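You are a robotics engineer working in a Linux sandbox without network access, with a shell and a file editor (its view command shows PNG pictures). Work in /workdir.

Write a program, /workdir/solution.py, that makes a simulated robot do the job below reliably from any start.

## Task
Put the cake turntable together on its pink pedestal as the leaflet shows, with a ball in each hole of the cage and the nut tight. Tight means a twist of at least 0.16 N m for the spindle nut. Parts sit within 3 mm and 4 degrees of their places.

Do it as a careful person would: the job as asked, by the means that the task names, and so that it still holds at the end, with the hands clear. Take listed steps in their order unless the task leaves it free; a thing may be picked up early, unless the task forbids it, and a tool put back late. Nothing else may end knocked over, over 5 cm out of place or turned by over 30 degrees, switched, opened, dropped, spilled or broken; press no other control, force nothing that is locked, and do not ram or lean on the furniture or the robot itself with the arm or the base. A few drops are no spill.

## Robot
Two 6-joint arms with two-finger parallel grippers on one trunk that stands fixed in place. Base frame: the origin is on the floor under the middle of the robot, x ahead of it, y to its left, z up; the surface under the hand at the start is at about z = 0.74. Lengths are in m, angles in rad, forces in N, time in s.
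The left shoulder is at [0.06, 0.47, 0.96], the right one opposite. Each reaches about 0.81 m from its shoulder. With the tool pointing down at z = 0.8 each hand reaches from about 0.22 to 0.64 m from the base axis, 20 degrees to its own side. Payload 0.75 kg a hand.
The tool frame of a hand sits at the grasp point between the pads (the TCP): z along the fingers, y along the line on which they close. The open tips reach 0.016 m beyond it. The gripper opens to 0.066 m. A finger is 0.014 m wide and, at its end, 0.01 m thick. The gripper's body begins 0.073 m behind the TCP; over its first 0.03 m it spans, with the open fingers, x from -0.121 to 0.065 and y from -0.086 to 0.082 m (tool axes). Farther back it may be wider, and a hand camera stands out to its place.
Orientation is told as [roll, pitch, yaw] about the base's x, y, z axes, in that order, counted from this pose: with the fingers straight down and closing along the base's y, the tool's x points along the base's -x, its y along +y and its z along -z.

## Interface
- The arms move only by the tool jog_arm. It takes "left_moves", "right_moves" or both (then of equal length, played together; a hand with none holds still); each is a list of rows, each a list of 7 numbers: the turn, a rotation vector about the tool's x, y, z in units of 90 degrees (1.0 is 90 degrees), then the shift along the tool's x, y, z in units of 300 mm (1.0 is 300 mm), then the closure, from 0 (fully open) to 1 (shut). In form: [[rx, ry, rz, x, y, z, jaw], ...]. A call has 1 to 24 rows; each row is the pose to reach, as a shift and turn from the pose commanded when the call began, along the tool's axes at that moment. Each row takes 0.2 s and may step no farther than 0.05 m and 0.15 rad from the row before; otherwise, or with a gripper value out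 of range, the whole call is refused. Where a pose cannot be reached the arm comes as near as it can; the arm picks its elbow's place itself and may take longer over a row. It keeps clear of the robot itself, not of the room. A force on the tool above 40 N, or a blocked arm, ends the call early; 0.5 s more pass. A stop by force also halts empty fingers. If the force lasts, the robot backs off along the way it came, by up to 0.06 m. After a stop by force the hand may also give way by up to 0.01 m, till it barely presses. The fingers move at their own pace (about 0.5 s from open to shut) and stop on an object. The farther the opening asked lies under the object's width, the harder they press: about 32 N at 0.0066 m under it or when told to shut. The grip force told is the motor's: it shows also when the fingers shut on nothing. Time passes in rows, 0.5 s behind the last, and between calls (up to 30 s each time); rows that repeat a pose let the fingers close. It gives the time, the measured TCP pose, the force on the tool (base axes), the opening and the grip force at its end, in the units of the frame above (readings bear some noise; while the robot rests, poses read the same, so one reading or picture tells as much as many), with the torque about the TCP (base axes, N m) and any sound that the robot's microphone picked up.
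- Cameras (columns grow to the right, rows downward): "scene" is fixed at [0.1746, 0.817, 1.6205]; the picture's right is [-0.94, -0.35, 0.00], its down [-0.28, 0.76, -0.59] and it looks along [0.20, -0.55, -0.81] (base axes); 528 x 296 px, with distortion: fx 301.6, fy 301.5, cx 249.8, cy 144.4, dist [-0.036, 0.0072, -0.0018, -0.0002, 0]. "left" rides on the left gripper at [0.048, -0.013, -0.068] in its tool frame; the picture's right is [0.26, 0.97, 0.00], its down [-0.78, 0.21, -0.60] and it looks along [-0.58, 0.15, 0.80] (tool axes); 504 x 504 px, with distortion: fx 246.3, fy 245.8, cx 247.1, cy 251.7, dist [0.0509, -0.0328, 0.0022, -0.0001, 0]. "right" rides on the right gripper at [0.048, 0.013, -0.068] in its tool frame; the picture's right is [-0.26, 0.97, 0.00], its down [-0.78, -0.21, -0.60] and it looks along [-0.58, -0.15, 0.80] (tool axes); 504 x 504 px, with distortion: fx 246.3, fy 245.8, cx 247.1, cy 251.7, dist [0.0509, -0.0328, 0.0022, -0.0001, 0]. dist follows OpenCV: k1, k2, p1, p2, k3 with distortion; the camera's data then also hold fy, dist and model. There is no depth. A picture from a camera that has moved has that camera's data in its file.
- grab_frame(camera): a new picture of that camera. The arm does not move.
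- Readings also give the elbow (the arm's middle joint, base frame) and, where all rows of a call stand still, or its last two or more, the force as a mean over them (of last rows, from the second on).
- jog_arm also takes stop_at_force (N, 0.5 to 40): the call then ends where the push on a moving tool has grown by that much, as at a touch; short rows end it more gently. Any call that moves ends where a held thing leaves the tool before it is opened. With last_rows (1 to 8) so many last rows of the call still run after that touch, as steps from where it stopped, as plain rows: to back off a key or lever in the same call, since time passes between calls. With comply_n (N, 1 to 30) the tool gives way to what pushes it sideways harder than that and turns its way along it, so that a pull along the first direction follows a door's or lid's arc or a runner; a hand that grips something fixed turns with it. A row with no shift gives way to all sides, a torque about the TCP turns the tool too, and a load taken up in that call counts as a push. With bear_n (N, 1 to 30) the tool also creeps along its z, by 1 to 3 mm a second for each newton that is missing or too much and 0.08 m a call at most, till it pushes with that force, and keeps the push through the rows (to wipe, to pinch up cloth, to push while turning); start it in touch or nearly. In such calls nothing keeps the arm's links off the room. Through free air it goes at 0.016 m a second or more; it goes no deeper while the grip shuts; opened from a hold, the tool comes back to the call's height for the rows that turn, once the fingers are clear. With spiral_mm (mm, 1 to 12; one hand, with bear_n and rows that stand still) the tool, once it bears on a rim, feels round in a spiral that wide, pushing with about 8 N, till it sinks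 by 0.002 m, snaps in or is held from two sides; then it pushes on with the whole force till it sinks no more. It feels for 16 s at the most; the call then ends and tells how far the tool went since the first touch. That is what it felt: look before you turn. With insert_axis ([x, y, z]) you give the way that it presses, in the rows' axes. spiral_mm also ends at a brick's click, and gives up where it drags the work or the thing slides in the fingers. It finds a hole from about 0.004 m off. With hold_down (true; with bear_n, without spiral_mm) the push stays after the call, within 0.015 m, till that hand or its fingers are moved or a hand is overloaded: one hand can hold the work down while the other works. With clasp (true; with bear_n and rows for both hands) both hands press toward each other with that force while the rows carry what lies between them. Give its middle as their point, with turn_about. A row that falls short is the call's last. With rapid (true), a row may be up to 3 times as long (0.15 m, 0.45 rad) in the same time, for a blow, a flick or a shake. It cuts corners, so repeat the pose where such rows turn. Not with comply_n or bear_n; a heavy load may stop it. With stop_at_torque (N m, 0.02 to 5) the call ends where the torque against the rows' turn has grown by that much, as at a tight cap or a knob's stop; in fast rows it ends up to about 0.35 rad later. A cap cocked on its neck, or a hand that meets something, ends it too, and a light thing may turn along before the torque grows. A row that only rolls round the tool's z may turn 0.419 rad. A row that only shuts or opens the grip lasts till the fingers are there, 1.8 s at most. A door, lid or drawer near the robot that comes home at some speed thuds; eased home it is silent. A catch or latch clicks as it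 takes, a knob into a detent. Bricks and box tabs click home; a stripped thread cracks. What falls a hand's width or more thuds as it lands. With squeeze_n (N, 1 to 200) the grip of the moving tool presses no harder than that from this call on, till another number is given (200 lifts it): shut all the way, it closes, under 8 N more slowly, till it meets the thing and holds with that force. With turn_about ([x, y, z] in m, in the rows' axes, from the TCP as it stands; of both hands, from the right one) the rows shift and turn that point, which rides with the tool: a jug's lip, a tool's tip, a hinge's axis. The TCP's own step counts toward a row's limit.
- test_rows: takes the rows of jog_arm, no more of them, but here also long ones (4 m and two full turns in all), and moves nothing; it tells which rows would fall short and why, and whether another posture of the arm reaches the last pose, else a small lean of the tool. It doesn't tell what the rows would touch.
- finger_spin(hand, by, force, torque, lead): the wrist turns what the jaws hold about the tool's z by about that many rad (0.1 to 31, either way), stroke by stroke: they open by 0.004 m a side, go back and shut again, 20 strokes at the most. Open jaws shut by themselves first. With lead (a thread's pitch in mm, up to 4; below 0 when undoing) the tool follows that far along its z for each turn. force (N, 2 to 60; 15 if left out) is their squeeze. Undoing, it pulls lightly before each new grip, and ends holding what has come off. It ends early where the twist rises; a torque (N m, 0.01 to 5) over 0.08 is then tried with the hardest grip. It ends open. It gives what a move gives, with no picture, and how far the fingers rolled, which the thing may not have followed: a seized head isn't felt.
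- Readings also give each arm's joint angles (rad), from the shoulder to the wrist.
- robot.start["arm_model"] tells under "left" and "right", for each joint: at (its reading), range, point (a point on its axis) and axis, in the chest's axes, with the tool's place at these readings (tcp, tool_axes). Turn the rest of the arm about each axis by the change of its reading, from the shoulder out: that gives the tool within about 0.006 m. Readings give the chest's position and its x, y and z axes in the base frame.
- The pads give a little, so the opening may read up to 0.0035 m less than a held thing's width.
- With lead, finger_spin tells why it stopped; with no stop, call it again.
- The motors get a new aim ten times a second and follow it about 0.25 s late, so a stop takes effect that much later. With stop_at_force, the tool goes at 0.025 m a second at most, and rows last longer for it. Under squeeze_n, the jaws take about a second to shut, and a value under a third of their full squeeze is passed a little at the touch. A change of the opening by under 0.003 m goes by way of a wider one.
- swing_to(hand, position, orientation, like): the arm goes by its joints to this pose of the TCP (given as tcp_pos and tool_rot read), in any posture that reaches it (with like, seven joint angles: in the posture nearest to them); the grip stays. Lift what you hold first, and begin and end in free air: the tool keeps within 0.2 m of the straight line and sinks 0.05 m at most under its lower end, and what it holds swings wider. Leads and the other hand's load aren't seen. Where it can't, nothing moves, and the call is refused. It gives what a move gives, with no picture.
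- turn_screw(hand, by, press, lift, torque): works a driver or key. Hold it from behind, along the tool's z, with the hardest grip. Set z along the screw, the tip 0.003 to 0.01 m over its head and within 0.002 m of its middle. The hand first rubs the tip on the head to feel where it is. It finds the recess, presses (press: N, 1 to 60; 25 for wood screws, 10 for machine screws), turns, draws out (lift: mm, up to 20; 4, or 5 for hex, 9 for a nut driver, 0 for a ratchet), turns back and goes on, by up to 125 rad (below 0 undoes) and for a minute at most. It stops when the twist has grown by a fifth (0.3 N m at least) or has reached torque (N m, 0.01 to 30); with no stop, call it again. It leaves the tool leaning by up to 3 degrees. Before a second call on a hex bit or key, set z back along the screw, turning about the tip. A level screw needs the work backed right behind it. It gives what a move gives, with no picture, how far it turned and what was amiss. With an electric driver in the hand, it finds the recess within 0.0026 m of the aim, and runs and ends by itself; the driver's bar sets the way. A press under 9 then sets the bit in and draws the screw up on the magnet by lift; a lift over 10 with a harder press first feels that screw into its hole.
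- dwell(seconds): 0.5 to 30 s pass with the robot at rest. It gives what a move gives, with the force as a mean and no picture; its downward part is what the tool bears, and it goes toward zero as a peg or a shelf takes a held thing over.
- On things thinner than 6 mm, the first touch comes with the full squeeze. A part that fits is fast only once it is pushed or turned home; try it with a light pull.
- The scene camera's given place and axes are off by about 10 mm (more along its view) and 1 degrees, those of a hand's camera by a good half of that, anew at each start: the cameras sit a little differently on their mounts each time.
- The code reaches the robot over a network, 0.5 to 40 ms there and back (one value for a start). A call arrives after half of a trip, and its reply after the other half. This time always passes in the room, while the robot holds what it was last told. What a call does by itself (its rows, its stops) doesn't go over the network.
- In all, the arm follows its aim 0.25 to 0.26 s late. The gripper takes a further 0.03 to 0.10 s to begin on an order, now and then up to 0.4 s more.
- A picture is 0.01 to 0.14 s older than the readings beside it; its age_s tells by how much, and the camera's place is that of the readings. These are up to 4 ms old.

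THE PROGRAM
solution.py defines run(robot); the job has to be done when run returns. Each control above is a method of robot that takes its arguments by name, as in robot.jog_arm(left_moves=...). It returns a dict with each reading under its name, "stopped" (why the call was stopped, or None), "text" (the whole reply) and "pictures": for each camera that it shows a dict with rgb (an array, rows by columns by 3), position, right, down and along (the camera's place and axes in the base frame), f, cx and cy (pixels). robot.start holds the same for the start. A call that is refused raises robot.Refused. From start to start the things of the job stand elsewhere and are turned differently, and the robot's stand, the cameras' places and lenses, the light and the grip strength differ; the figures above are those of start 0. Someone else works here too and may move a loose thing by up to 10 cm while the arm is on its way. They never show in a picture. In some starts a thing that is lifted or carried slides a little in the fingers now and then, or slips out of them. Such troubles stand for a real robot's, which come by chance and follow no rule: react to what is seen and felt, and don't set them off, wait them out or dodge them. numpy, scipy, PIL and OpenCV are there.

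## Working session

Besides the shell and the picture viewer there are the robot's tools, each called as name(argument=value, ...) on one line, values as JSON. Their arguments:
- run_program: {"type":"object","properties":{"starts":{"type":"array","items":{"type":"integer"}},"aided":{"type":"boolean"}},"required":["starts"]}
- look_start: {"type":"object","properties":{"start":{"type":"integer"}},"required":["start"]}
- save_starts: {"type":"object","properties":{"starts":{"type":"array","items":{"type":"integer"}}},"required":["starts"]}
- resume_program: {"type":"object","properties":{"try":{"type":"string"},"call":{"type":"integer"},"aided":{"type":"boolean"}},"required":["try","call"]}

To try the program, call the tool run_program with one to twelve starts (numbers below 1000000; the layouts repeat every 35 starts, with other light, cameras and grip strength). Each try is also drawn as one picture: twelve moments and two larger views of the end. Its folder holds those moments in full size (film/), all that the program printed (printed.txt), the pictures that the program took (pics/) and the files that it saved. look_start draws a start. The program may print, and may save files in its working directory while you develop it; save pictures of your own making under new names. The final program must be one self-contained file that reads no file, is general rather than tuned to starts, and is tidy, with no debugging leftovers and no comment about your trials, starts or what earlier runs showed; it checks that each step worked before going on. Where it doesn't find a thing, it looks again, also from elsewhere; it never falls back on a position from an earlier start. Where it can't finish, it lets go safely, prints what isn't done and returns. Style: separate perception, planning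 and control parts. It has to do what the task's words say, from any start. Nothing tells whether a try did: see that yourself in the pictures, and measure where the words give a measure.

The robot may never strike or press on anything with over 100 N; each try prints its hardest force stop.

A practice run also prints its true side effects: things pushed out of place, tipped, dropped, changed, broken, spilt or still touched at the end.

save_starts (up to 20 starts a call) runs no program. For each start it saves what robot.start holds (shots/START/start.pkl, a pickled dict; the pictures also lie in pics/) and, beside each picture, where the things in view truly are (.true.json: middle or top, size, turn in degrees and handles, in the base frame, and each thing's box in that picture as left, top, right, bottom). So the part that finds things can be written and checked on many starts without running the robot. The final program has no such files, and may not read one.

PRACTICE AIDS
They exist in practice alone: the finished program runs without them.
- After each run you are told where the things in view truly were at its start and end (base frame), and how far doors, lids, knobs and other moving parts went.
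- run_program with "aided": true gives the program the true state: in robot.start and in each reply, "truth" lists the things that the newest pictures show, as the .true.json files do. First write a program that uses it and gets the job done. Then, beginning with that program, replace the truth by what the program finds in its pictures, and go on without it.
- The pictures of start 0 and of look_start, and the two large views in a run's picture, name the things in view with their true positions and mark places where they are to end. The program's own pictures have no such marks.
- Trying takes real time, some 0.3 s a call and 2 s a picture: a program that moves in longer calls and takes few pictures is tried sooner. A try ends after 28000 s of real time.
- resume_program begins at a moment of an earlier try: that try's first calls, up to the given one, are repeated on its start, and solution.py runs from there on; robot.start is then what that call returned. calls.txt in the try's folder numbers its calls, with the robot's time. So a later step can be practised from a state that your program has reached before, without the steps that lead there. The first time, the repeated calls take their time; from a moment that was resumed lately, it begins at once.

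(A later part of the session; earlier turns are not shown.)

```bash
cd /workdir && wc -l src/*.py && cat src/a_geometry.py && cat src/d_control.py
```

```text
  147 src/a_geometry.py
  705 src/b_perception.py
  254 src/c_planning.py
  509 src/d_control.py
  154 src/e_job.py
 1769 total
"""Puts the cake turntable together: bush, cage, six balls, disc, nut and platter, in that order.

The joint readings are some degrees off, so each arm is first calibrated with its own camera. Every
part is then found by fitting its outline to the pictures, and is measured again once it is held.

Parts of this file: geometry, perception, planning, control, and the job itself.
Poses are 4 x 4 matrices in the base frame; lengths are in m and angles in rad.
"""
import itertools
from dataclasses import dataclass

import cv2
import numpy as np
from scipy.optimize import least_squares
from scipy.spatial.transform import Rotation

# ======================================================================================================
# Geometry
# ======================================================================================================

TABLE = 0.740
STAND = np.array([0.168, 0.62, 0.88])  # the front, side and top of the robot's own stand
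DOWN = np.diag([-1.0, 1.0, -1.0])
UP = np.array([0.0, 0.0, 1.0])
norm = np.linalg.norm
inv = np.linalg.inv


class Trouble(Exception):
    """A step could not be done."""


def rot_y(angle):
    c, s = np.cos(angle), np.sin(angle)
    return np.array([[c, 0, s], [0, 1, 0], [-s, 0, c]])


def rot_z(angle):
    c, s = np.cos(angle), np.sin(angle)
    return np.array([[c, -s, 0], [s, c, 0], [0, 0, 1]])


def pose(position=(0, 0, 0), rotation=np.eye(3)):
    matrix = np.eye(4)
    matrix[:3, :3], matrix[:3, 3] = rotation, position
    return matrix


def twist(six):
    """The pose made of a shift and a rotation vector."""
    return pose(six[:3], cv2.Rodrigues(np.array(six[3:6], float))[0])


def untwist(matrix):
    return np.r_[matrix[:3, 3], Rotation.from_matrix(matrix[:3, :3]).as_rotvec()]


def apply(matrix, points):
    return np.asarray(points) @ matrix[:3, :3].T + matrix[:3, 3]


def shifted(matrix, by):
    return pose(matrix[:3, 3] + by, matrix[:3, :3])


def attitude(heading, lean=0.0, roll=0.0):
    """A tool that points down, leaned toward the heading and then rolled about its own axis."""
    return rot_z(heading) @ rot_y(-lean) @ DOWN @ rot_z(roll)


def unit(vectors):
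    return vectors / (norm(vectors, axis=-1, keepdims=True) + 1e-12)


def compass(count, first=0.0):
    """Level unit vectors, evenly spread."""
    angles = first + np.arange(count) * 2 * np.pi / count
    return np.c_[np.cos(angles), np.sin(angles), np.zeros(count)]


class Kinematics:
    """One arm's chain, and how far its true joint angles lie from the ones it reports."""

    UPPER, FORE, HAND = np.array([0.0595, 0.0, 0.3]), 0.3, 0.1997
    LOW = np.array([-2.9, -1.7, 0.34, -2.9, 0.15, -2.9])
    HIGH = np.array([2.9, 1.17, 3.0, 2.9, 2.1, 2.9])

    def __init__(self, shoulder, sign):
        self.shoulder, self.sign = np.array(shoulder, float), sign
        self.errors = np.zeros(12)  # six joint offsets, three kinds of give, a shift of the shoulder

    def forward(self, joints):
        rotation = rot_z(self.sign * joints[0]) @ rot_y(joints[1])
        elbow = self.shoulder + rotation @ self.UPPER
        rotation = rotation @ rot_y(joints[2])
        wrist = elbow + self.FORE * rotation[:, 2]
        rotation = rotation @ rot_z(self.sign * joints[3]) @ rot_y(joints[4]) @ rot_z(self.sign * joints[5])
        return pose(wrist + self.HAND * rotation[:, 2], rotation)

    def inverse(self, tool):
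        """Joint angles with the elbow up and the wrist bent forward, or None beyond the reach."""
        wrist = tool[:3, 3] - self.HAND * tool[:3, 2] - self.shoulder
        upper, crank = norm(self.UPPER), np.arctan2(self.UPPER[0], self.UPPER[2])
        cosine = (wrist @ wrist - upper ** 2 - self.FORE ** 2) / (2 * upper * self.FORE)
        if abs(cosine) > 1:
            return None
        bend, waist = np.arccos(cosine), np.arctan2(wrist[1], wrist[0])
        lift = np.arctan2(norm(wrist[:2]), wrist[2]) - np.arctan2(self.FORE * np.sin(bend), upper + self.FORE * cosine)
        rest = (rot_z(waist) @ rot_y(lift + bend)).T @ tool[:3, :3]
        return np.array([self.sign * waist, lift - crank, bend + crank, self.sign * np.arctan2(rest[1, 2], rest[0, 2]),
                         np.arccos(np.clip(rest[2, 2], -1, 1)), self.sign * np.arctan2(rest[2, 1], -rest[2, 0])])

    @staticmethod
    def levers(joints):
        """How strongly the arm's own weight bears on each joint."""
        fore, (sin_roll, sin_bend), (cos_roll, cos_bend) = joints[1] + joints[2], np.sin(joints[3:5]), np.cos(joints[3:5])
        return np.array([0, np.sin(joints[1] + 0.2) + np.sin(fore), np.sin(fore), -np.sin(fore) * sin_bend * sin_roll,
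                         np.sin(fore) * cos_bend + np.cos(fore) * sin_bend * cos_roll, 0])

    def slip(self, joints, errors):
        """True minus reported angles: an offset of each joint, and some give under the weight."""
        return errors[:6] + errors[[6, 6, 7, 8, 8, 8]] * self.levers(joints)

    def true_pose(self, joints, errors=None):
        errors = self.errors if errors is None else errors
        return shifted(self.forward(joints + self.slip(joints, errors)), errors[9:12])

    def joints_for(self, tool):
        """The reported angles at which the tool truly stands at this pose, or None."""
        true = self.inverse(shifted(tool, -self.errors[9:]))
        if true is None:
            return None
        return true - self.slip(true - self.slip(true, self.errors), self.errors)

    def reaches(self, tool):
        joints = self.joints_for(tool)
        return joints is not None and (joints > self.LOW).all() and (joints < self.HIGH).all()

    def heading_to(self, point):
        return np.arctan2(point[1] - self.shoulder[1], point[0] - self.shoulder[0])

    def between(self, first, last, share):
        """Joint angles part of the way along a straight line of the tool."""
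        joints = first + share * (last - first)
        place = (1 - share) * self.forward(first)[:3, 3] + share * self.forward(last)[:3, 3]
        straight = self.inverse(pose(place, self.forward(joints)[:3, :3]))
        return joints if straight is None else straight


# ======================================================================================================
# Control
# ======================================================================================================

class Arm:
    """Moves one arm to true poses in spite of its soft, sticking joints."""

    SAG = np.array([0, 0.0125, 0.007, 0.015, 0.007, 0])  # how far each joint hangs under its aim, per lever
    PLAY = np.array([0.002, 0.013, 0.007, 0.003, 0.006, 0.003])  # how far each joint trails by friction
    ROLL_STIFFNESS = 7.5  # N m per rad

    def __init__(self, robot, hand):
        self.robot, self.hand = robot, hand
        model = robot.start["arm_model"][hand]
        self.chain = Kinematics(np.add(robot.start["chest position"], model["point"][1]), model["axis"][0][2])
        self.jaw, self.trim, self.side, self.anchored = 0.0, np.zeros(6), np.zeros(6), False
        self.read(robot.start)
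        self.goal = self.aim = self.joints
        self.camera = Camera(robot.start["pictures"][hand], self.chain, self.joints)

    def read(self, reply):
        self.reply = reply
        self.joints = np.delete(reply[self.hand + "_joint angles"], 2)
        self.width = reply[self.hand + "_width"]

    @property
    def tool(self):
        return self.chain.true_pose(self.joints)

    def aim_for(self, joints):
        return joints - self.SAG * self.chain.levers(joints) + self.PLAY * self.side - self.trim

    def anchor(self):
        """Rows count from the motors' aim, so this gives them an aim that is known outright."""
        self.goal, self.side = self.joints, np.zeros(6)
        aim = self.chain.forward(self.aim_for(self.joints + [0, -0.02, 0.02, 0, 0, 0]))
        angles = Rotation.from_matrix(aim[:3, :3] @ DOWN).as_euler("xyz")
        self.read(self.robot.swing_to(hand=self.hand, position=aim[:3, 3].tolist(), orientation=angles.tolist(),
                                      like=list(self.reply[self.hand + "_joint angles"])))
        self.goal, self.aim, self.anchored = self.joints, self.chain.inverse(aim), True

    def follow(self, path, **options):
        """Runs through joint angles."""
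        for first in range(0, len(path), 24):
            origin, rows = inv(self.chain.forward(self.aim)), []
            lead = self.aim - self.goal
            for joints in path[first:first + 24]:
                self.side = np.clip(self.side + (joints - self.goal) / 0.001, -1, 1)
                lead += np.clip(0.6 * (self.aim_for(joints) - joints - lead), -0.012, 0.012)
                self.goal, self.aim = joints, joints + lead
                step = untwist(origin @ self.chain.forward(self.aim))
                rows.append([*map(float, step[3:] / (np.pi / 2)), *map(float, step[:3] / 0.3), self.jaw])
            self.jog(rows, **options)

    def jog(self, rows, **options):
        """Sends the rows. If the arm stops short, they count from where it stands from then on."""
        self.read(self.robot.jog_arm(**{self.hand + "_moves": rows}, **options))
        reasons = [text for key, text in self.reply.items() if text and (key == "stopped" or "out of reach" in key)]
        if reasons:
            self.goal, self.aim, self.anchored = self.joints, self.joints + self.aim - self.goal, False
            raise Trouble(f"the {self.hand} arm stopped short ({reasons[0]})")

    def line(self, first, last, pace):
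        """Joint angles of the rows along a straight line; it starts and ends slowly."""
        way = untwist(inv(self.chain.forward(first)) @ self.chain.forward(last))
        turn = max(norm(way[3:]), 0.8 * abs(last - first)[3:].sum())
        count = int(np.ceil(max(norm(way[:3]) / pace, turn / min(0.095, 6 * pace)))) + 2
        steps = np.minimum(1, np.minimum(np.arange(1, count + 1) / 2, np.arange(count, 0, -1) ** 2 / 6))
        return [self.chain.between(first, last, share) for share in np.cumsum(steps) / steps.sum()]

    def move(self, *tools, pace=0.03):
        """Goes through the poses along straight lines, at about this distance a row."""
        path = [self.goal]
        for tool in tools:
            joints = self.chain.joints_for(tool)
            if joints is None:
                raise Trouble(f"the {self.hand} hand does not reach there")
            path += self.line(path[-1], joints, pace)
        self.follow(path[1:])

    def learn(self):
        """Makes up from now on for what the joints fall short of; only for use in free air."""
        miss = self.joints - self.goal
        self.trim = self.trim + 0.65 * miss * (abs(miss) > 0.0007)

    def set_opening(self, width, squeeze=200):
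        self.jaw = float(np.clip(1 - width / OPEN, 0, 1))
        self.jog([[0, 0, 0, 0, 0, 0, self.jaw]] * 4, squeeze_n=squeeze)

    def roll(self, angle):
        """Turns the last joint alone to an angle."""
        turn = angle - self.goal[5]
        shares = np.linspace(0, 1, int(abs(turn) / 0.4) + 2)[1:]
        self.goal, self.aim = (joints + turn * np.eye(6)[5] for joints in (self.goal, self.aim))
        self.jog([[0, 0, float(self.chain.sign * turn * share / (np.pi / 2)), 0, 0, 0, self.jaw] for share in shares])

    def sink(self, depth):
        """Moves the aim of a hand that points down along its own axis, and changes nothing else."""
        aim = self.chain.inverse(self.chain.forward(self.aim) @ pose(depth * UP))
        self.goal, self.aim = self.goal + aim - self.aim, aim
        self.jog([[0, 0, 0, 0, 0, float(depth / 0.3), self.jaw]] * 2)

    @property
    def wind_up(self):
        """The twist with which the last joint strains toward smaller angles, its own friction included."""
        return self.ROLL_STIFFNESS * (self.joints[5] - self.aim[5])

    def look(self):
        return Picture(self.camera, self.robot.grab_frame(camera=self.hand)["pictures"][self.hand], self.width)

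    def above(self, tool):
        """How far the hand stands above a pose."""
        return self.tool[2, 3] - tool[2, 3]

    def lower(self, tool, heights, free=True):
        """Sinks in stages to these heights above the pose; False as soon as something holds it up.

        The joints keep their direction on the way down, so the hand runs far more truly than it can be
        shifted. In free air each stage makes up for the miss of the one before."""
        for height in heights:
            way = abs(self.above(tool) - height)
            self.move(shifted(tool, height * UP), pace=np.clip(way / 3, 0.002, 0.008))
            if self.above(tool) - height > (0.0075 if free else 0.0055):
                return False
            if free:
                self.learn()
        return True

    def settle(self, tool, heights, tolerance):
        """Sinks to the pose, and again from a little higher while the joints stick too far off it."""
        for attempt in range(6):
            if not self.lower(tool, heights):
                return False
            miss = (self.tool[:3, 3] - tool[:3, 3] - heights[-1] * UP) / tolerance
            if norm(miss) < 1 + 0.15 * attempt:
                break
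            self.move(shifted(tool, (heights[-1] + 0.016) * UP), pace=0.008)
            heights = [heights[-1] + 0.006, heights[-1]]
        return True


@dataclass
class Load:
    """A part in a hand, its pose in the tool's frame, and the hand's way to it and on into free air."""
    arm: Arm
    thing: Thing
    held: np.ndarray
    way: list

    def blocker(self):
        return Thing(self.thing.shape, self.arm.tool @ self.held)


class Hands:
    """Moves both hands about the room, looks with them, and takes and leaves parts."""

    STANDS = {"left": [(0.38, 0.6, 0.2, -0.1), (0.55, 0.52, 0, 0), (0.38, 0.35, -0.2, -0.15),
                       (0.53, 0.25, -0.3, 0.1), (0.38, 0.1, -0.5, -0.1)],
              "right": [(0.38, -0.28, 0, -0.15), (0.55, -0.28, 0, 0), (0.5, -0.1, 0.5, 0.2), (0.36, -0.06, 0.4, -0.1)]}

    def __init__(self, robot, room):
        self.left, self.right = self.arms = [Arm(robot, hand) for hand in ("left", "right")]
        self.room, self.load, self.last_seen = room, None, {}

    # ---- moving about

    def go(self, arm, tool):
        points, pace = [BODY, finger_points(arm.width)], 0.03
        if self.load and self.load.arm is arm:
            points.append(apply(self.load.held, surface_points(self.load.thing.shape)))
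            pace = 0.02 if self.load.thing.shape is PLATTER else pace
        arm.trim = np.zeros(6)
        way = route(arm.chain, arm.tool, within_reach(arm.chain, tool), np.vstack(points), self.room.things)
        arm.move(*way, pace=pace)

    def park(self, arm):
        rest = pose([0.32, -arm.chain.sign * 0.5, 0.97], attitude(0))
        if norm(arm.tool[:3, 3] - rest[:3, 3]) > 0.03:
            self.go(arm, rest)
< truncated lines 336-367 >
...f locate(self, shape):
        """A loose part of this kind. If none is known, it is sought where one was last seen, then everywhere."""
        room, spot = self.room, self.last_seen.pop(shape, None)
        if spot is not None:
            room.find(shape, self.look_round(spot), (spot, 0.16))
        if not room.loose(shape):
            room.find(shape, self.sweep(self.left) + self.sweep(self.right))
        if not room.loose(shape):
            raise Trouble(f"no {shape.name} can be found")
        return min(room.loose(shape), key=lambda thing: norm(thing.spot - room.on_axis(0)))

    def miss(self, thing):
        """Forgets a part that is not where it should be, so that it will be sought."""
        self.room.things = self.room.besides(thing)
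        self.room.false_spots.append(thing.spot)
        self.last_seen[thing.shape] = thing.spot
        raise Trouble(f"the {thing.shape.name} is not where it was")

    def check_stack(self, picture):
        if not self.room.refit_stack(picture, [self.load.blocker()] if self.load else []):
            self.last_seen[PEDESTAL] = self.room.on_axis(0)
            raise Trouble("the pedestal is not where it was")

    def check_load(self):
        """Looks how the part sits in the fingers now, and returns the picture."""
        picture = self.load.arm.look()
        held = fit_held(self.load.thing.shape, self.load.held, picture)
        self.load.held = self.load.held if held is None else held
        return picture

    # ---- taking and leaving parts

    def take(self, arm, thing, tool):
        grip, rotation = GRIPS[thing.shape], tool[:3, :3]
        arm.jaw = 1 - grip.opening / OPEN
        clear = thing.shape.height - grip.height + 0.015
        self.travel(arm, shifted(tool, (clear + 0.03) * UP))
        for heights, tolerance in (([clear], 0.01), ([clear / 3, 0], 0.0022)):
            if not self.room.refit(thing, arm.look()):
                self.miss(thing)
            tool = grasp_pose(thing.shape, thing.spot, rotation)
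            if not arm.settle(tool, heights, tolerance):
                raise Trouble(f"the fingers met something beside the {thing.shape.name}")
        held = inv(arm.tool) @ thing.place
        arm.set_opening(0)
        if abs(arm.width + 0.0015 - grip.width) > 0.004:
            arm.set_opening(grip.opening)
            raise Trouble(f"the fingers did not close on the {thing.shape.name}")
        self.room.things.remove(thing)
        over = within_reach(arm.chain, shifted(tool, 0.04 * UP))
        self.load = Load(arm, thing, shifted(held, [0, -held[1, 3], 0]), [over, tool, over])
        arm.move(over, pace=0.012)

    def let_go(self, place, opening, fitted):
        arm, thing = self.load.arm, self.load.thing
        self.load, thing.place, thing.fitted = None, place, fitted
        self.room.things.append(thing)
        arm.set_opening(opening)

    def leave(self, spot, fitted):
        """Lets the load go where it stands, and draws the hand up."""
        arm = self.load.arm
        self.let_go(pose(spot), GRIPS[self.load.thing.shape].opening, fitted)
        self.rise(arm, 0.045)

    def put_back(self):
        """Returns the load to where it was taken, by the way that it came."""
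        arm, thing, (away, *way) = self.load.arm, self.load.thing, self.load.way
        self.travel(arm, way.pop())
        arm.move(*way[::-1], pace=0.005)
        self.let_go(thing.place, GRIPS[thing.shape].opening if thing.shape in GRIPS else OPEN, False)
        arm.move(away, pace=0.008)

    def fetch(self, shape, spot, arms=None, leans=LEANS):
        """Gets a part into the hand that can best bring it to the spot, by way of a relay if need be."""
        for _ in range(3):
            if self.load:
                return self.load.arm
            thing = self.locate(shape)
            cost, tool, arm = min(((*best_transfer(arm.chain, thing, spot, self.room.things, leans), arm)
                                   for arm in arms or self.arms), key=lambda plan: plan[0])
            relay = self.plan_relay(thing, spot, leans) if cost > 0.6 else None
            if relay and relay[0] < cost:
                self.take(relay[1], thing, relay[2])
                self.set_down(relay[3])
            elif np.isfinite(cost):
                if shape is DISC:
                    self.preview(arm, inv(tool) @ thing.place, spot)
                self.take(arm, thing, tool)
        if not self.load:
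            raise Trouble(f"no hand can bring the {shape.name}")
        return self.load.arm

    def preview(self, arm, held, spot):
        """Measures the turntable from the very posture in which a wide load will later hide it."""
        _, tool = best_placing(arm.chain, held, spot, OPEN, self.room.things)
        if tool is not None:
            self.check_stack(self.view(arm, shifted(tool, 0.06 * UP)))

    def plan_relay(self, thing, spot, leans):
        """The cost, the arm, its grasp and the spot for first setting a part down within easier reach."""
        others, taker, options = self.room.besides(thing), self.nearest_arm(spot), []
        giver = min(self.arms, key=lambda arm: best_grasp(arm.chain, thing.shape, thing.spot, others)[0])
        for middle in relay_spots(thing, giver.chain, taker.chain, self.room.things):
            first, tool = best_transfer(giver.chain, thing, middle, self.room.things)
            second, _ = best_transfer(taker.chain, Thing(thing.shape, pose(middle)), spot, others, leans)
            options.append((0.5 + 0.3 * first + second, giver, tool, middle))
        return min(options, key=lambda option: option[0], default=None)

    def placing(self, spot, rotation=None):
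        """The tool's pose that stands the load on the spot, turned as little as may be from a given one."""
        chain, shape, held = self.load.arm.chain, self.load.thing.shape, self.load.held
        if rotation is None:
            cost, tool = (best_grasp(chain, BALL, spot, self.room.things) if shape is BALL else
                          best_placing(chain, held, spot, GRIPS[shape].opening, self.room.things))
            if not np.isfinite(cost):
                raise Trouble(f"the {self.load.arm.hand} hand cannot stand the {shape.name} there")
            rotation = tool[:3, :3]
        if shape in (BALL, NUT):
            middle = shape.height / 2 * UP
            return pose(spot + middle - rotation @ apply(held, middle), rotation)
        turned = rotation @ held[:3, :3]
        return pose(spot, rot_z(np.arctan2(turned[1, 0], turned[0, 0]))) @ inv(held)

    def set_down(self, spot):
        arm, tool = self.load.arm, self.placing(spot)
        self.travel(arm, shifted(tool, 0.035 * UP))
        self.check_load()
        tool = self.placing(spot, tool[:3, :3])
        arm.lower(tool, [0.012, 0.004])
        arm.lower(tool, [-0.001], free=False)
        self.leave(spot, False)

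    def drop_in(self, index):
        """Lets the held ball go in the mouth of a pocket; the fingertips stay above the cage."""
        arm, room = self.load.arm, self.room
        tool = self.placing(room.pocket(index) + 0.0062 * UP)
        picture = self.view_with_load(shifted(tool, 0.04 * UP))
        if not room.inspect_cage(picture, [self.load.blocker()]):
            self.check_stack(picture)
        if room.filled[index]:
            raise Trouble("the pocket holds a ball already")
        tool = self.placing(room.pocket(index) + 0.0062 * UP, tool[:3, :3])
        if not arm.settle(tool, [0.015, 0.005, 0], 0.0025):
            raise Trouble("the hand met something over the cage")
        self.leave(room.pocket(index), True)
        room.filled[index] = True

    def view_with_load(self, tool):
        self.travel(self.load.arm, tool)
        return self.check_load()

    def thread_on(self, rest, entry, rotation=None):
        """Lowers the load over the spindle to its seat; entry is the height at which the fit gets close."""
        arm, room, name = self.load.arm, self.room, self.load.thing.shape.name
        tool = self.placing(room.on_axis(rest), rotation)
        self.check_stack(self.view_with_load(shifted(tool, (THREAD_TOP - rest + 0.03) * UP)))
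        tool = self.placing(room.on_axis(rest), tool[:3, :3])
        arm.lower(tool, [THREAD_TOP - rest + 0.012])
        for nudge in (0 * UP, 0 * UP, *0.001 * compass(4), *0.002 * compass(4, 0.8)):
            self.check_stack(self.check_load())
            tool = self.placing(room.on_axis(rest) + nudge, tool[:3, :3])
            depths = [*np.arange(entry - rest - 0.005, 0.002, -0.006), -0.0015]
            if arm.settle(tool, [THREAD_TOP - rest + 0.005, entry - rest + 0.002], np.array([0.001, 0.001, 0.003])):
                arm.lower(tool, depths, free=False)
                if arm.above(tool) < min(0.01, 0.55 * (entry - rest)):
                    return
            arm.move(shifted(tool, (THREAD_TOP - rest + 0.014) * UP), pace=0.008)
        raise Trouble(f"the {name} does not go on the spindle")

    # ---- the nut

    def screw_down(self, nut):
        """Turns the nut stroke by stroke till it stands the twist."""
        arm, depth = self.left, nut.spot[2] - self.room.on_axis(NUT_SEAT)[2]
        rotation = nut_attitude(arm.chain, nut.spot, -STROKE)
        arm.jaw = 1 - NUT_OPENING / OPEN
        self.travel(arm, shifted(grasp_pose(NUT, nut.spot, rotation), 0.025 * UP))
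        self.check_stack(arm.look())
        seated, resisted = grasp_pose(NUT, self.room.on_axis(NUT_SEAT), rotation), False
        arm.settle(shifted(seated, depth * UP), [0.014, 0.006, 0.002], 0.0015)
        for _ in range(12):
            arm.roll(STROKE)
            arm.sink(np.clip(0.7 * (arm.above(seated) - depth), -0.002, 0.003))
            tight = (resisted or depth < PITCH) and self.twist_home(arm)
            resisted = tight or self.stroke(arm)
            arm.set_opening(NUT_OPENING)
            if tight:
                return self.rise(arm, 0.035)
            depth = max(0, depth - PITCH * STROKE / np.pi)
        raise Trouble("the nut does not get tight")

    @staticmethod
    def stroke(arm):
        """Turns the nut with a grip so light that it slips before anything suffers; True if the nut resisted."""
        arm.set_opening(0, squeeze=20)
        if abs(arm.width + 0.0015 - GRIPS[NUT].width) > 0.004:
            arm.set_opening(NUT_OPENING)
            raise Trouble("the fingers did not close on the nut")
        arm.roll(-STROKE)
        return arm.wind_up > 0.13

    @staticmethod
    def twist_home(arm):
        """Winds the wrist up with the full grip, pressing the pedestal down; True if the nut stands the twist."""
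        arm.set_opening(0)
        arm.sink(0.006)
        for _ in range(10):
            arm.roll(arm.goal[5] - (TIGHT + 0.04 - arm.wind_up) / arm.ROLL_STIFFNESS)
            tight = arm.wind_up > TIGHT
            if tight:
                break
        arm.roll(arm.joints[5])
        arm.sink(-0.006)
        return tight

    # ---- the platter

    def take_platter(self):
        """Pinches the rim from the side and lifts the platter off whatever it stands on."""
        arm, room = self.left, self.room
        platter = self.locate(PLATTER)
        if not room.refit(platter, self.view(arm, viewpoint(arm.chain, platter.spot + 0.039 * UP)), 0.004):
            self.miss(platter)
        side, bearing, dip, depth = best_rim_grasp(arm.chain, platter, room.on_axis(HUB_TOP), room.things)
        back = pose([0, 0, -depth - 0.02])
        tool = rim_grasp(platter.spot, bearing, dip, depth)
        arm.jaw = 0.0
        self.travel(arm, shifted(tool @ back, 0.03 * UP))
        arm.lower(tool @ back, [0.01, 0])
        found = fit(PLATTER_SIDE, platter.place, [arm.look()], [0.003, 0.003, 0.003, 0.02, 0.02, 1e-4], (12, 8, 5, 3, 2, 2))
        if found.share < 0.35:
            self.miss(platter)
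        spot = apply(found.place, rot_z(bearing) @ RIM) - rot_z(bearing) @ RIM
        tool = rim_grasp(spot, bearing, dip, depth)
        arm.move(tool @ pose([0, 0, -depth - 0.004]), pace=0.006)
        arm.learn()
        arm.move(tool, pace=0.006)
        arm.set_opening(0)
        if arm.width < 0.008:
            arm.set_opening(OPEN)
            arm.move(tool @ back, pace=0.008)
            raise Trouble("the fingers did not close on the platter")
        room.things.remove(platter)
        lift = platter_lift(hanging(depth), spot, bearing, room.things)
        self.load = Load(arm, platter, hanging(depth), [tool @ back, tool, *lift])
        arm.move(*lift, pace=0.006)
        self.check_load()
        clear = np.r_[spot[:2], room.on_axis(HUB_TOP)[2]]
        arm.move(platter_hold(self.load.held, clear, -0.04, bearing, room.things), pace=0.012)

    def lay_platter(self):
        """Lowers the platter's socket over the disc's hub, lets go and draws the hand out sideways."""
        arm, room, depth = self.left, self.room, HUB_TOP - PLATTER_SEAT
        side = -np.sign(arm.joints[3])
        cost, bearing = best_platter_placing(arm.chain, self.load.held, room.on_axis(HUB_TOP), side, room.things)
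        if not np.isfinite(cost):
            raise Trouble("there is no room to lay the platter on")

        def hold(engaged):
            return platter_hold(self.load.held, room.on_axis(HUB_TOP), engaged, bearing, room.things)

        self.check_stack(self.view_with_load(hold(-0.04)))
        arm.lower(hold(-0.024), [0.006, 0])
        self.check_stack(self.check_load())
        if not arm.settle(hold(-0.004), [0.012, 0.004, 0], np.array([0.0015, 0.0015, 0.004])):
            raise Trouble("the platter met something over the hub")
        self.check_load()
        for engaged in (0.004, 0.01, depth):
            arm.move(hold(engaged), pace=0.003)
        self.check_load()
        if norm(self.load.blocker().spot - room.on_axis(PLATTER_SEAT)) > 0.008:
            raise Trouble("the platter does not go over the hub")
        pinch = apply(self.load.held, RIM)
        level = rot_z(bearing) @ rot_y(-0.1) @ SIDEWAYS
        tool = pose(room.on_axis(PLATTER_SEAT) + rot_z(bearing) @ RIM - level @ pinch, level)
        arm.move(tool, pace=0.004)
        self.let_go(pose(room.on_axis(PLATTER_SEAT)), 0.038, True)
        arm.move(shifted(tool, rot_z(bearing) @ [-0.065, 0, 0]), pace=0.008)
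        self.rise(arm, 0.06)

    # ---- after a trouble

    def recover(self, regrasp=False):
        """Gets both hands into free air, and notes a part that has left the fingers."""
        load = self.load
        if load and load.arm.width < 0.006:
            self.last_seen[load.thing.shape], self.load = load.blocker().spot, None
        for arm in self.arms:
            if arm.tool[2, 3] < 0.9:
                self.rise(arm, 0.04)
            if not arm.anchored:
                arm.anchor()
        if self.load and (regrasp or PEDESTAL in self.last_seen):
            self.put_back()
        if PEDESTAL in self.last_seen:
            self.room.find_stack(self.look_round(self.last_seen.pop(PEDESTAL)))
```

```bash
cd /workdir && cat src/c_planning.py && cat src/e_job.py
```

```text
# ======================================================================================================
# Planning
# ======================================================================================================

@dataclass
class Grip:
    """How a part is taken from above: which point of its axis goes to which point between the fingers."""
    height: float
    between: tuple
    ground: float  # the face under the fingertips
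    width: float
    opening: float


GRIPS = {
    BUSH: Grip(0.022, (0.003, 0, FINGER_TIP), 0.0, 0.018, 0.040),
    CAGE: Grip(0.0095, (0.003, 0, FINGER_TIP), CAGE_PLATE, 0.0295, 0.048),
    BALL: Grip(0.0095, (0.0025, 0, 0.0085), 0.0, 0.019, 0.034),
    DISC: Grip(0.008, (0.003, 0, FINGER_TIP), 0.0053, 0.040, 0.058),
    NUT: Grip(0.003, (0.001, 0, FINGER_TIP), 0.0, 0.028, 0.044),
}
LEANS = (0.0, 0.08, 0.16, 0.24, 0.32, 0.4, 0.48, 0.56, 0.64, 0.72, 0.8)
OPEN, NUT_OPENING = 0.066, 0.038
STROKE, TIGHT = 2.7, 0.33  # the wrist's roll to either side, and the twist that it must come to on the nut
SIDEWAYS = np.array([[0.0, 0, 1], [1, 0, 0], [0, 1, 0]])  # a level tool that points along x and closes up and down


def finger_points(width):
    return np.array([[x, side * (width / 2 + y), FINGER_TIP - back]
                     for side in (1, -1) for back in (0, 0.01, 0.022, 0.036, 0.052, 0.07)
                     for x in np.linspace(FINGER_BACK - 0.35 * back, FINGER_FRONT + 0.21 * back, 3)
                     for y in (0.095 * back, max(0.008, 0.003 + 0.42 * back))])


def body_points():
    rail = itertools.product((-0.035, 0, 0.035), np.linspace(-0.086, 0.086, 9), (-0.073, -0.103))
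    cameras = itertools.product((-0.121, -0.09, -0.06, 0.05, 0.065), (-0.035, -0.012, 0.012, 0.035), (-0.066, -0.1, -0.13))
    wrist = [radius * way + back * UP for way in compass(8) for radius, back in ((0.045, -0.14), (0.045, -0.2), (0.022, -0.24))]
    return np.array([*rail, *cameras, *wrist])


BODY = body_points()


def surface_points(shape):
    return np.array([radius * way + height * UP for radius, bottom, top in shape.bodies
                     for height in (bottom, top) for way in compass(8 + int(radius * 300))])


def clearance(points, things):
    """The least distance from the points to any of the things."""
    middle = points.mean(0)
    reach = norm(points - middle, axis=1).max() + 0.28
    return min([thing.distance(points).min() for thing in things if norm(thing.spot - middle) < reach], default=1.0)


def headroom(points, things):
    """How far the points are from the things, the table and the robot's stand."""
    stand = (np.c_[points[:, 0], abs(points[:, 1:])] - STAND).max(1)
    return min(clearance(points, things), points[:, 2].min() - TABLE, stand.min())


def grasp_pose(shape, spot, rotation):
    """The tool's pose for taking a part that stands at the spot."""
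    grip = GRIPS[shape]
    tool = pose(spot + grip.height * UP - rotation @ grip.between, rotation)
    lowest = apply(tool, finger_points(grip.opening))[:, 2].min()
    return shifted(tool, max(0, spot[2] + grip.ground + 0.0015 - lowest) * UP)


def stance_cost(chain, tool, opening, things):
    """How poor a pose is for fine work with a straight way up from it; infinite if it cannot be used."""
    if not (chain.reaches(tool) and chain.reaches(shifted(tool, 0.016 * UP))):
        return np.inf
    joints, housing = chain.joints_for(tool), headroom(apply(tool, BODY), things)
    fingers = clearance(apply(tool, finger_points(opening)), things)
    if fingers < -0.004 or housing < 0.002:
        return np.inf
    crowding = max(0, 1 - fingers / 0.008) ** 2 + max(0, 1 - housing / 0.025) ** 2
    strain = 2 * max(0, 0.55 - joints[4]) + 2 * max(0, 0.8 - joints[2]) + (not chain.reaches(shifted(tool, 0.05 * UP)))
    return crowding + strain + 0.03 * joints[5] ** 2 + 0.1 * joints[3] ** 2


def best_grasp(chain, shape, spot, things, leans=LEANS):
    """The cost and pose of the best way to close the fingers round a part at the spot."""
    best = (np.inf, None)
    for lean in leans:
        if 2.5 * lean ** 2 + 0.3 * lean > best[0]:
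            break
        for turn in np.arange(-10, 11) * np.pi / 12:
            tool = grasp_pose(shape, spot, attitude(chain.heading_to(spot) + turn, lean))
            cost = stance_cost(chain, tool, GRIPS[shape].opening, things) + 2.5 * lean ** 2 + 0.3 * lean
            if cost < best[0]:
                best = (cost, tool)
    return best


def best_placing(chain, held, spot, opening, things):
    """The cost and tool pose for standing a round part upright on a spot; held is its pose in the hand."""
    tools = [pose(spot, rot_z(turn)) @ inv(held) for turn in np.arange(36) * np.pi / 18]
    return min(((stance_cost(chain, tool, opening, things), tool) for tool in tools), key=lambda option: option[0])


def best_transfer(chain, thing, spot, things, leans=LEANS):
    """The cost and the grasp with which one arm can take a part and stand it on the spot."""
    others = [other for other in things if other is not thing]
    if thing.shape is BALL:
        cost, tool = best_grasp(chain, BALL, thing.spot, others)
        return cost + best_grasp(chain, BALL, spot, others)[0], tool
    best = (np.inf, None)
    for lean in leans:
        if 2.5 * lean ** 2 + 0.3 * lean > best[0]:
            break
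        cost, tool = best_grasp(chain, thing.shape, thing.spot, others, [lean])
        if tool is not None:
            cost += best_placing(chain, inv(tool) @ pose(thing.spot), spot, GRIPS[thing.shape].opening, others)[0]
            best = min(best, (cost, tool), key=lambda option: option[0])
    return best


def relay_spots(thing, giver, taker, things):
    """Free, level spots where one arm can set a part down for the other, best first."""
    others = [other for other in things if other is not thing]
    spots = np.stack(np.meshgrid(np.arange(0.25, 0.6, 0.01), np.arange(-0.25, 0.25, 0.01), TABLE), -1).reshape(-1, 3)
    ground = [apply(other.place, [*(TRAY_HALF * corner), 0]) for other in things if other.shape is TRAY
              for corner in itertools.product((1, -1), repeat=2)] + [other.spot for other in things]
    hull = cv2.convexHull(np.float32(ground)[:, :2].copy())
    inside = np.array([cv2.pointPolygonTest(hull, (float(x), float(y)), True) for x, y, _ in spots])
    room = np.min([other.distance(spots + 0.008 * UP, True) for other in others] + [inside], 0) - thing.shape.radius
    spots[:, 2] = [floor_at(spot, things) for spot in spots]
    strain = [np.maximum(norm((spots - chain.shoulder)[:, :2], axis=1) - 0.55, 0) for chain in (giver, taker)]
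    costs = strain[0] + 2 * strain[1] + 2 * np.maximum(0.03 - room, 0) + 0.02 * norm(spots - thing.spot, axis=1)
    costs += (0.1 if thing.shape is BALL else 0.02) * (spots[:, 2] == TABLE)
    return [spots[index] for index in np.argsort(costs) if room[index] > 0.005][:40:8]


def nut_attitude(chain, spot, roll):
    """A tool that points straight down over the spot, its last joint near the given angle."""
    return attitude(chain.heading_to(spot), 0, chain.sign * roll)


def rim_grasp(spot, bearing, dip, depth):
    """The open hand round the platter's rim, the lower finger just under the skirt and in by the depth."""
    rotation = rot_z(bearing) @ rot_y(dip) @ SIDEWAYS
    skirt = spot + rot_z(bearing) @ [RIM[0], 0, SKIRT]
    return pose(skirt - rotation @ [0.003, 0.003 - OPEN / 2, FINGER_TIP - depth], rotation)


def hanging(depth):
    """The pinched platter's pose in the hand: it droops about its skirt till it rests on the lower fingertip."""
    rotation = SIDEWAYS.T @ rot_y(np.arctan2(0.0085, depth))
    return pose([0.003, 0.001, FINGER_TIP - depth - 0.002] - rotation @ RIM, rotation)


def platter_hold(held, peg, engaged, bearing, things):
    """The tool's pose with the socket this far over a peg's top, as level as the gripper's body allows."""
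    for tilt in np.arange(0, 0.45, 0.015):
        rotation = rot_z(bearing) @ rot_y(tilt)
        tool = pose(peg - engaged * (rotation[:, 2] if engaged > 0 else UP), rotation) @ inv(held)
        if headroom(apply(tool, BODY), things) > 0.006:
            return tool
    return None


def platter_lift(held, spot, bearing, things):
    """Poses that draw the platter off its post, or up from the tray, with the post's top on the socket's axis."""
    post = SOCKET_DEPTH if spot[2] > TABLE + 0.015 else 0.0
    first = max(0, TABLE + 0.026 - spot[2])
    return [platter_hold(held, spot + post * UP, post - first - rise, bearing, things) for rise in (0, 0.012, 0.024, 0.045)]


def sideways_cost(chain, tools, things):
    """How poor a run of sideways poses is; infinite if one of them cannot be used."""
    if any(tool is None or not chain.reaches(tool) or headroom(apply(tool, BODY), things) < 0.004 for tool in tools):
        return np.inf
    joints = np.array([chain.joints_for(tool) for tool in tools])
    strain = np.maximum(0.5 - np.minimum(joints - chain.LOW, chain.HIGH - joints), 0).max(0).sum()
    raised = [thing for thing in things if thing.shape is not TRAY]
    return strain + max(0, 1 - min(clearance(apply(tool, BODY), raised) for tool in tools) / 0.04) ** 2


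def best_platter_placing(chain, held, hub, side, things):
    """The cost and bearing for lowering the platter on the hub, the hand coming from the given side."""
    options = []
    for bearing in chain.heading_to(hub) + side * np.arange(0.3, 2.0, 0.1):
        tools = [platter_hold(held, hub, engaged, bearing, things) for engaged in (-0.04, HUB_TOP - PLATTER_SEAT)]
        if tools[1] is not None:
            tools.append(shifted(tools[1], rot_z(bearing) @ [-0.06, 0, 0.005]))
            tilt = np.arccos(min(1, (tools[1] @ held)[2, 2]))
            options.append((sideways_cost(chain, tools, things) + 3 * tilt, bearing))
    return min(options, default=(np.inf, 0.0))


def best_rim_grasp(chain, platter, hub, things):
    """The side, bearing, dip and depth of the best pinch on the platter's rim; the deeper, the less it droops."""
    others, options = [thing for thing in things if thing is not platter], []
    floor = floor_at(platter.spot, things)
    for side in (1, -1):
        later, _ = best_platter_placing(chain, hanging(0.025), hub, side, others)
        for turn, dip in itertools.product(np.arange(0.5, 1.9, 0.15), np.arange(0.25, 0.62, 0.05)):
            bearing = chain.heading_to(platter.spot) + side * turn
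            depth = min(0.042, (platter.spot[2] + SKIRT - floor - 0.002 - 0.013 * np.cos(dip)) / np.sin(dip))
            tool = rim_grasp(platter.spot, bearing, dip, depth)
            tools = [tool, tool @ pose([0, 0, -depth - 0.02])]
            fingers = min(clearance(apply(tool, finger_points(OPEN)), others) for tool in tools)
            if fingers > 0.002 and np.isfinite(sideways_cost(chain, tools, others)):
                tools += platter_lift(hanging(depth), platter.spot, bearing, others)
                outlying = max(0, apply(tool, -0.2 * UP)[1] - platter.spot[1] - 0.15)
                cost = later + sideways_cost(chain, tools, others) + dip - 30 * depth + 3 * outlying
                options.append((cost, side, bearing, dip, depth))
    cost, *grasp = min(options, default=(np.inf,))
    if not np.isfinite(cost):
        raise Trouble("there is no room to take the platter by its rim")
    return grasp


def within_reach(chain, tool):
    """The pose itself, or the nearest one toward the shoulder that the arm reaches."""
    inward = unit((chain.shoulder - tool[:3, 3]) * [1, 1, 0])
    options = (shifted(tool, way * inward) for way in np.arange(0, 0.2, 0.005))
    return next((option for option in options if chain.reaches(option)), tool)


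def route(chain, start, end, points, things):
    """Poses that lead up, across and down to the end, as low as keeps the points clear of everything."""
    best = (-np.inf, [end])
    for inward, rise in itertools.product((0.0, 0.08), (0.0, 0.025, 0.05, 0.08, 0.12)):
        level = max(start[2, 3], end[2, 3]) + rise
        corners = [within_reach(chain, shifted(tool, [-inward, 0, level - tool[2, 3]])) for tool in (start, end)]
        if not all(chain.reaches(corner) for corner in corners):
            continue
        first, last = map(chain.joints_for, corners)
        count = 3 + int(norm(end[:3, 3] - start[:3, 3]) / 0.015 + abs(last - first).max() / 0.12)
        swept = [apply(chain.true_pose(chain.between(first, last, share)), points) for share in np.linspace(0, 1, count)]
        room = min(headroom(cloud, things) for cloud in swept)
        way = [corner for corner, tool in zip(corners, (start, end)) if norm(corner - tool) > 0.003] + [end]
        if room > 0.016:
            return way
        best = max(best, (room, way), key=lambda option: option[0])
    if best[0] < 0:
        raise Trouble("there is no clear way for the hand")
    return best[1]


def viewpoint(chain, target, turn=0.0, lean=0.0, distance=0.17):
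    """A pose in which the tool points at the target from a distance, leaned more if the reach asks it."""
    for more in np.arange(0, 0.7, 0.07):
        rotation = rot_z(chain.heading_to(target)) @ rot_y(-more) @ attitude(turn, lean)
        tool = pose(target - distance * rotation[:, 2], rotation)
        if chain.reaches(tool):
            return tool
    return None


# ======================================================================================================
# The job
# ======================================================================================================

class Job:
    """The leaflet's steps. Each one checks its result, and can be begun again after a trouble."""

    ATTEMPTS = 6
    CLOSE_LOOKS = {"left": ((PEDESTAL, (-1.2, 0, 1.3)), (CAGE, (0,)), (PLATTER, (0.8,))),
                   "right": ((CAGE, (1.2, 0, -1.3)), (DISC, (0.5,)), (PEDESTAL, (0,)))}

    def __init__(self, robot):
        self.room = Room()
        self.hands = Hands(robot, self.room)

    def steps(self):
        return [("finding the parts", self.survey), ("the bush", self.fit_bush), ("the cage", self.fit_cage),
                *[(f"ball {number}", self.add_ball) for number in range(1, len(POCKETS) + 1)],
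                ("a ball in each hole", self.complete_cage), ("the disc", self.fit_disc),
                ("starting the nut", self.start_nut), ("tightening the nut", self.tighten_nut),
                ("the platter", self.fit_platter)]

    def persist(self, step):
        """Tries a step till it has worked; False if it never does."""
        for attempt in range(self.ATTEMPTS):
            try:
                if attempt:
                    self.hands.recover(regrasp=attempt > 1)
                step()
                return True
            except Exception as trouble:  # whatever goes wrong, the hands must still end empty and clear
                print(f"Trouble: {trouble}.")
        return False

    def survey(self):
        """Looks the table over, and calibrates both arms on the large parts that they see."""
        hands, room, pictures = self.hands, self.room, []
        for arm in hands.arms:
            arm.anchor()
        for arm in hands.arms:
            swept = hands.sweep(arm)
            arm.camera.balance([picture.raw for picture in swept])
            calibrate_mount(arm.camera, swept)
            room.note_landmarks(swept)
            pictures += swept
            for shape, turns in self.CLOSE_LOOKS[arm.hand]:
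                spot = room.sighted(shape)
                close = [] if spot is None else hands.look_round(spot, turns, arm)
                room.note_landmarks(close)
                pictures += close
        if room.sighted(PEDESTAL) is None:
            raise Trouble("the pedestal cannot be found")
        room.furnish([arm.camera for arm in hands.arms], pictures)

    def confirm(self, shape, height, picture):
        """Checks in the picture that a part sits on its seat; if not, it counts as loose again."""
        room, thing = self.room, self.room.built_in(shape)
        if not room.refit(thing, picture, 0.005):
            self.hands.miss(thing)
        off = thing.spot - room.on_axis(height)
        if norm(off[:2]) > 0.004 or off[2] > 0.004 or thing.place[2, 2] < np.cos(0.08):
            thing.fitted = False
            raise Trouble(f"the {shape.name} is not on its seat")
        thing.place = pose(room.on_axis(height))

    def fit_part(self, shape, rest, entry):
        if not self.room.built_in(shape):
            arm = self.hands.fetch(shape, self.room.on_axis(rest))
            self.hands.thread_on(rest, entry)
            self.hands.leave(self.room.on_axis(rest), True)
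            picture = arm.look()
            self.hands.check_stack(picture)
            self.confirm(shape, rest, picture)

    def fit_bush(self):
        self.fit_part(BUSH, RACE, THREAD_TOP)

    def fit_cage(self):
        self.fit_part(CAGE, RACE, SHOULDER)

    def fit_disc(self):
        self.fit_part(DISC, DISC_SEAT, SHOULDER)

    def count_balls(self):
        arm = self.hands.nearest_arm(self.room.on_axis(0))
        picture = self.hands.view(arm, viewpoint(arm.chain, self.room.on_axis(RACE), distance=0.15))
        if not self.room.inspect_cage(picture):
            self.hands.check_stack(picture)
            raise Trouble("the cage's holes do not show")
        return sum(self.room.filled)

    def add_ball(self):
        hands, room = self.hands, self.room
        if not any(room.filled) and not hands.load:
            self.count_balls()
        if not all(room.filled):
            index = room.filled.index(False)
            arm = hands.fetch(BALL, room.pocket(index) + 0.0062 * UP)
            hands.drop_in(index)
            before = sum(room.filled)
            room.inspect_cage(arm.look())
            if sum(room.filled) < before:
                hands.last_seen[BALL] = room.pocket(index)
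                raise Trouble("the ball did not stay in its hole")

    def complete_cage(self):
        if self.hands.load or self.count_balls() < len(POCKETS):
            self.add_ball()
            if self.count_balls() < len(POCKETS):
                raise Trouble("a hole of the cage is still empty")

    def start_nut(self):
        hands, room, arm = self.hands, self.room, self.hands.left
        if not room.built_in(NUT):
            hands.fetch(NUT, room.on_axis(NUT_START), [arm], [0.0])
            hands.thread_on(NUT_START, THREAD_TOP, nut_attitude(arm.chain, room.on_axis(0), STROKE))
            hands.stroke(arm)
            hands.leave(room.on_axis(NUT_START - PITCH), True)
            picture = arm.look()
            hands.check_stack(picture)
            self.confirm(NUT, NUT_START - PITCH, picture)

    def tighten_nut(self):
        nut = self.room.built_in(NUT)
        self.hands.screw_down(nut)
        nut.place = pose(self.room.on_axis(NUT_SEAT))
        picture = self.hands.left.look()
        self.hands.check_stack(picture)
        if not self.room.refit(nut, picture, 0.003) or norm(nut.spot - self.room.on_axis(NUT_SEAT)) > 0.003:
            raise Trouble("the nut is not down on the bush")

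    def fit_platter(self):
        hands, room, arm = self.hands, self.room, self.hands.left
        if not room.built_in(PLATTER):
            if not hands.load:
                hands.take_platter()
            hands.lay_platter()
        self.confirm(PLATTER, PLATTER_SEAT, hands.view(arm, viewpoint(arm.chain, room.on_axis(PLATTER_SEAT + 0.039))))

    def withdraw(self):
        self.hands.recover(regrasp=True)
        for arm in self.hands.arms:
            self.hands.park(arm)


def run(robot):
    job = Job(robot)
    steps = job.steps()
    while steps and job.persist(steps[0][1]):
        steps.pop(0)
    job.persist(job.withdraw)
    print("Not done: " + ", ".join(name for name, _ in steps) + "." if steps else "The turntable is together.")
```

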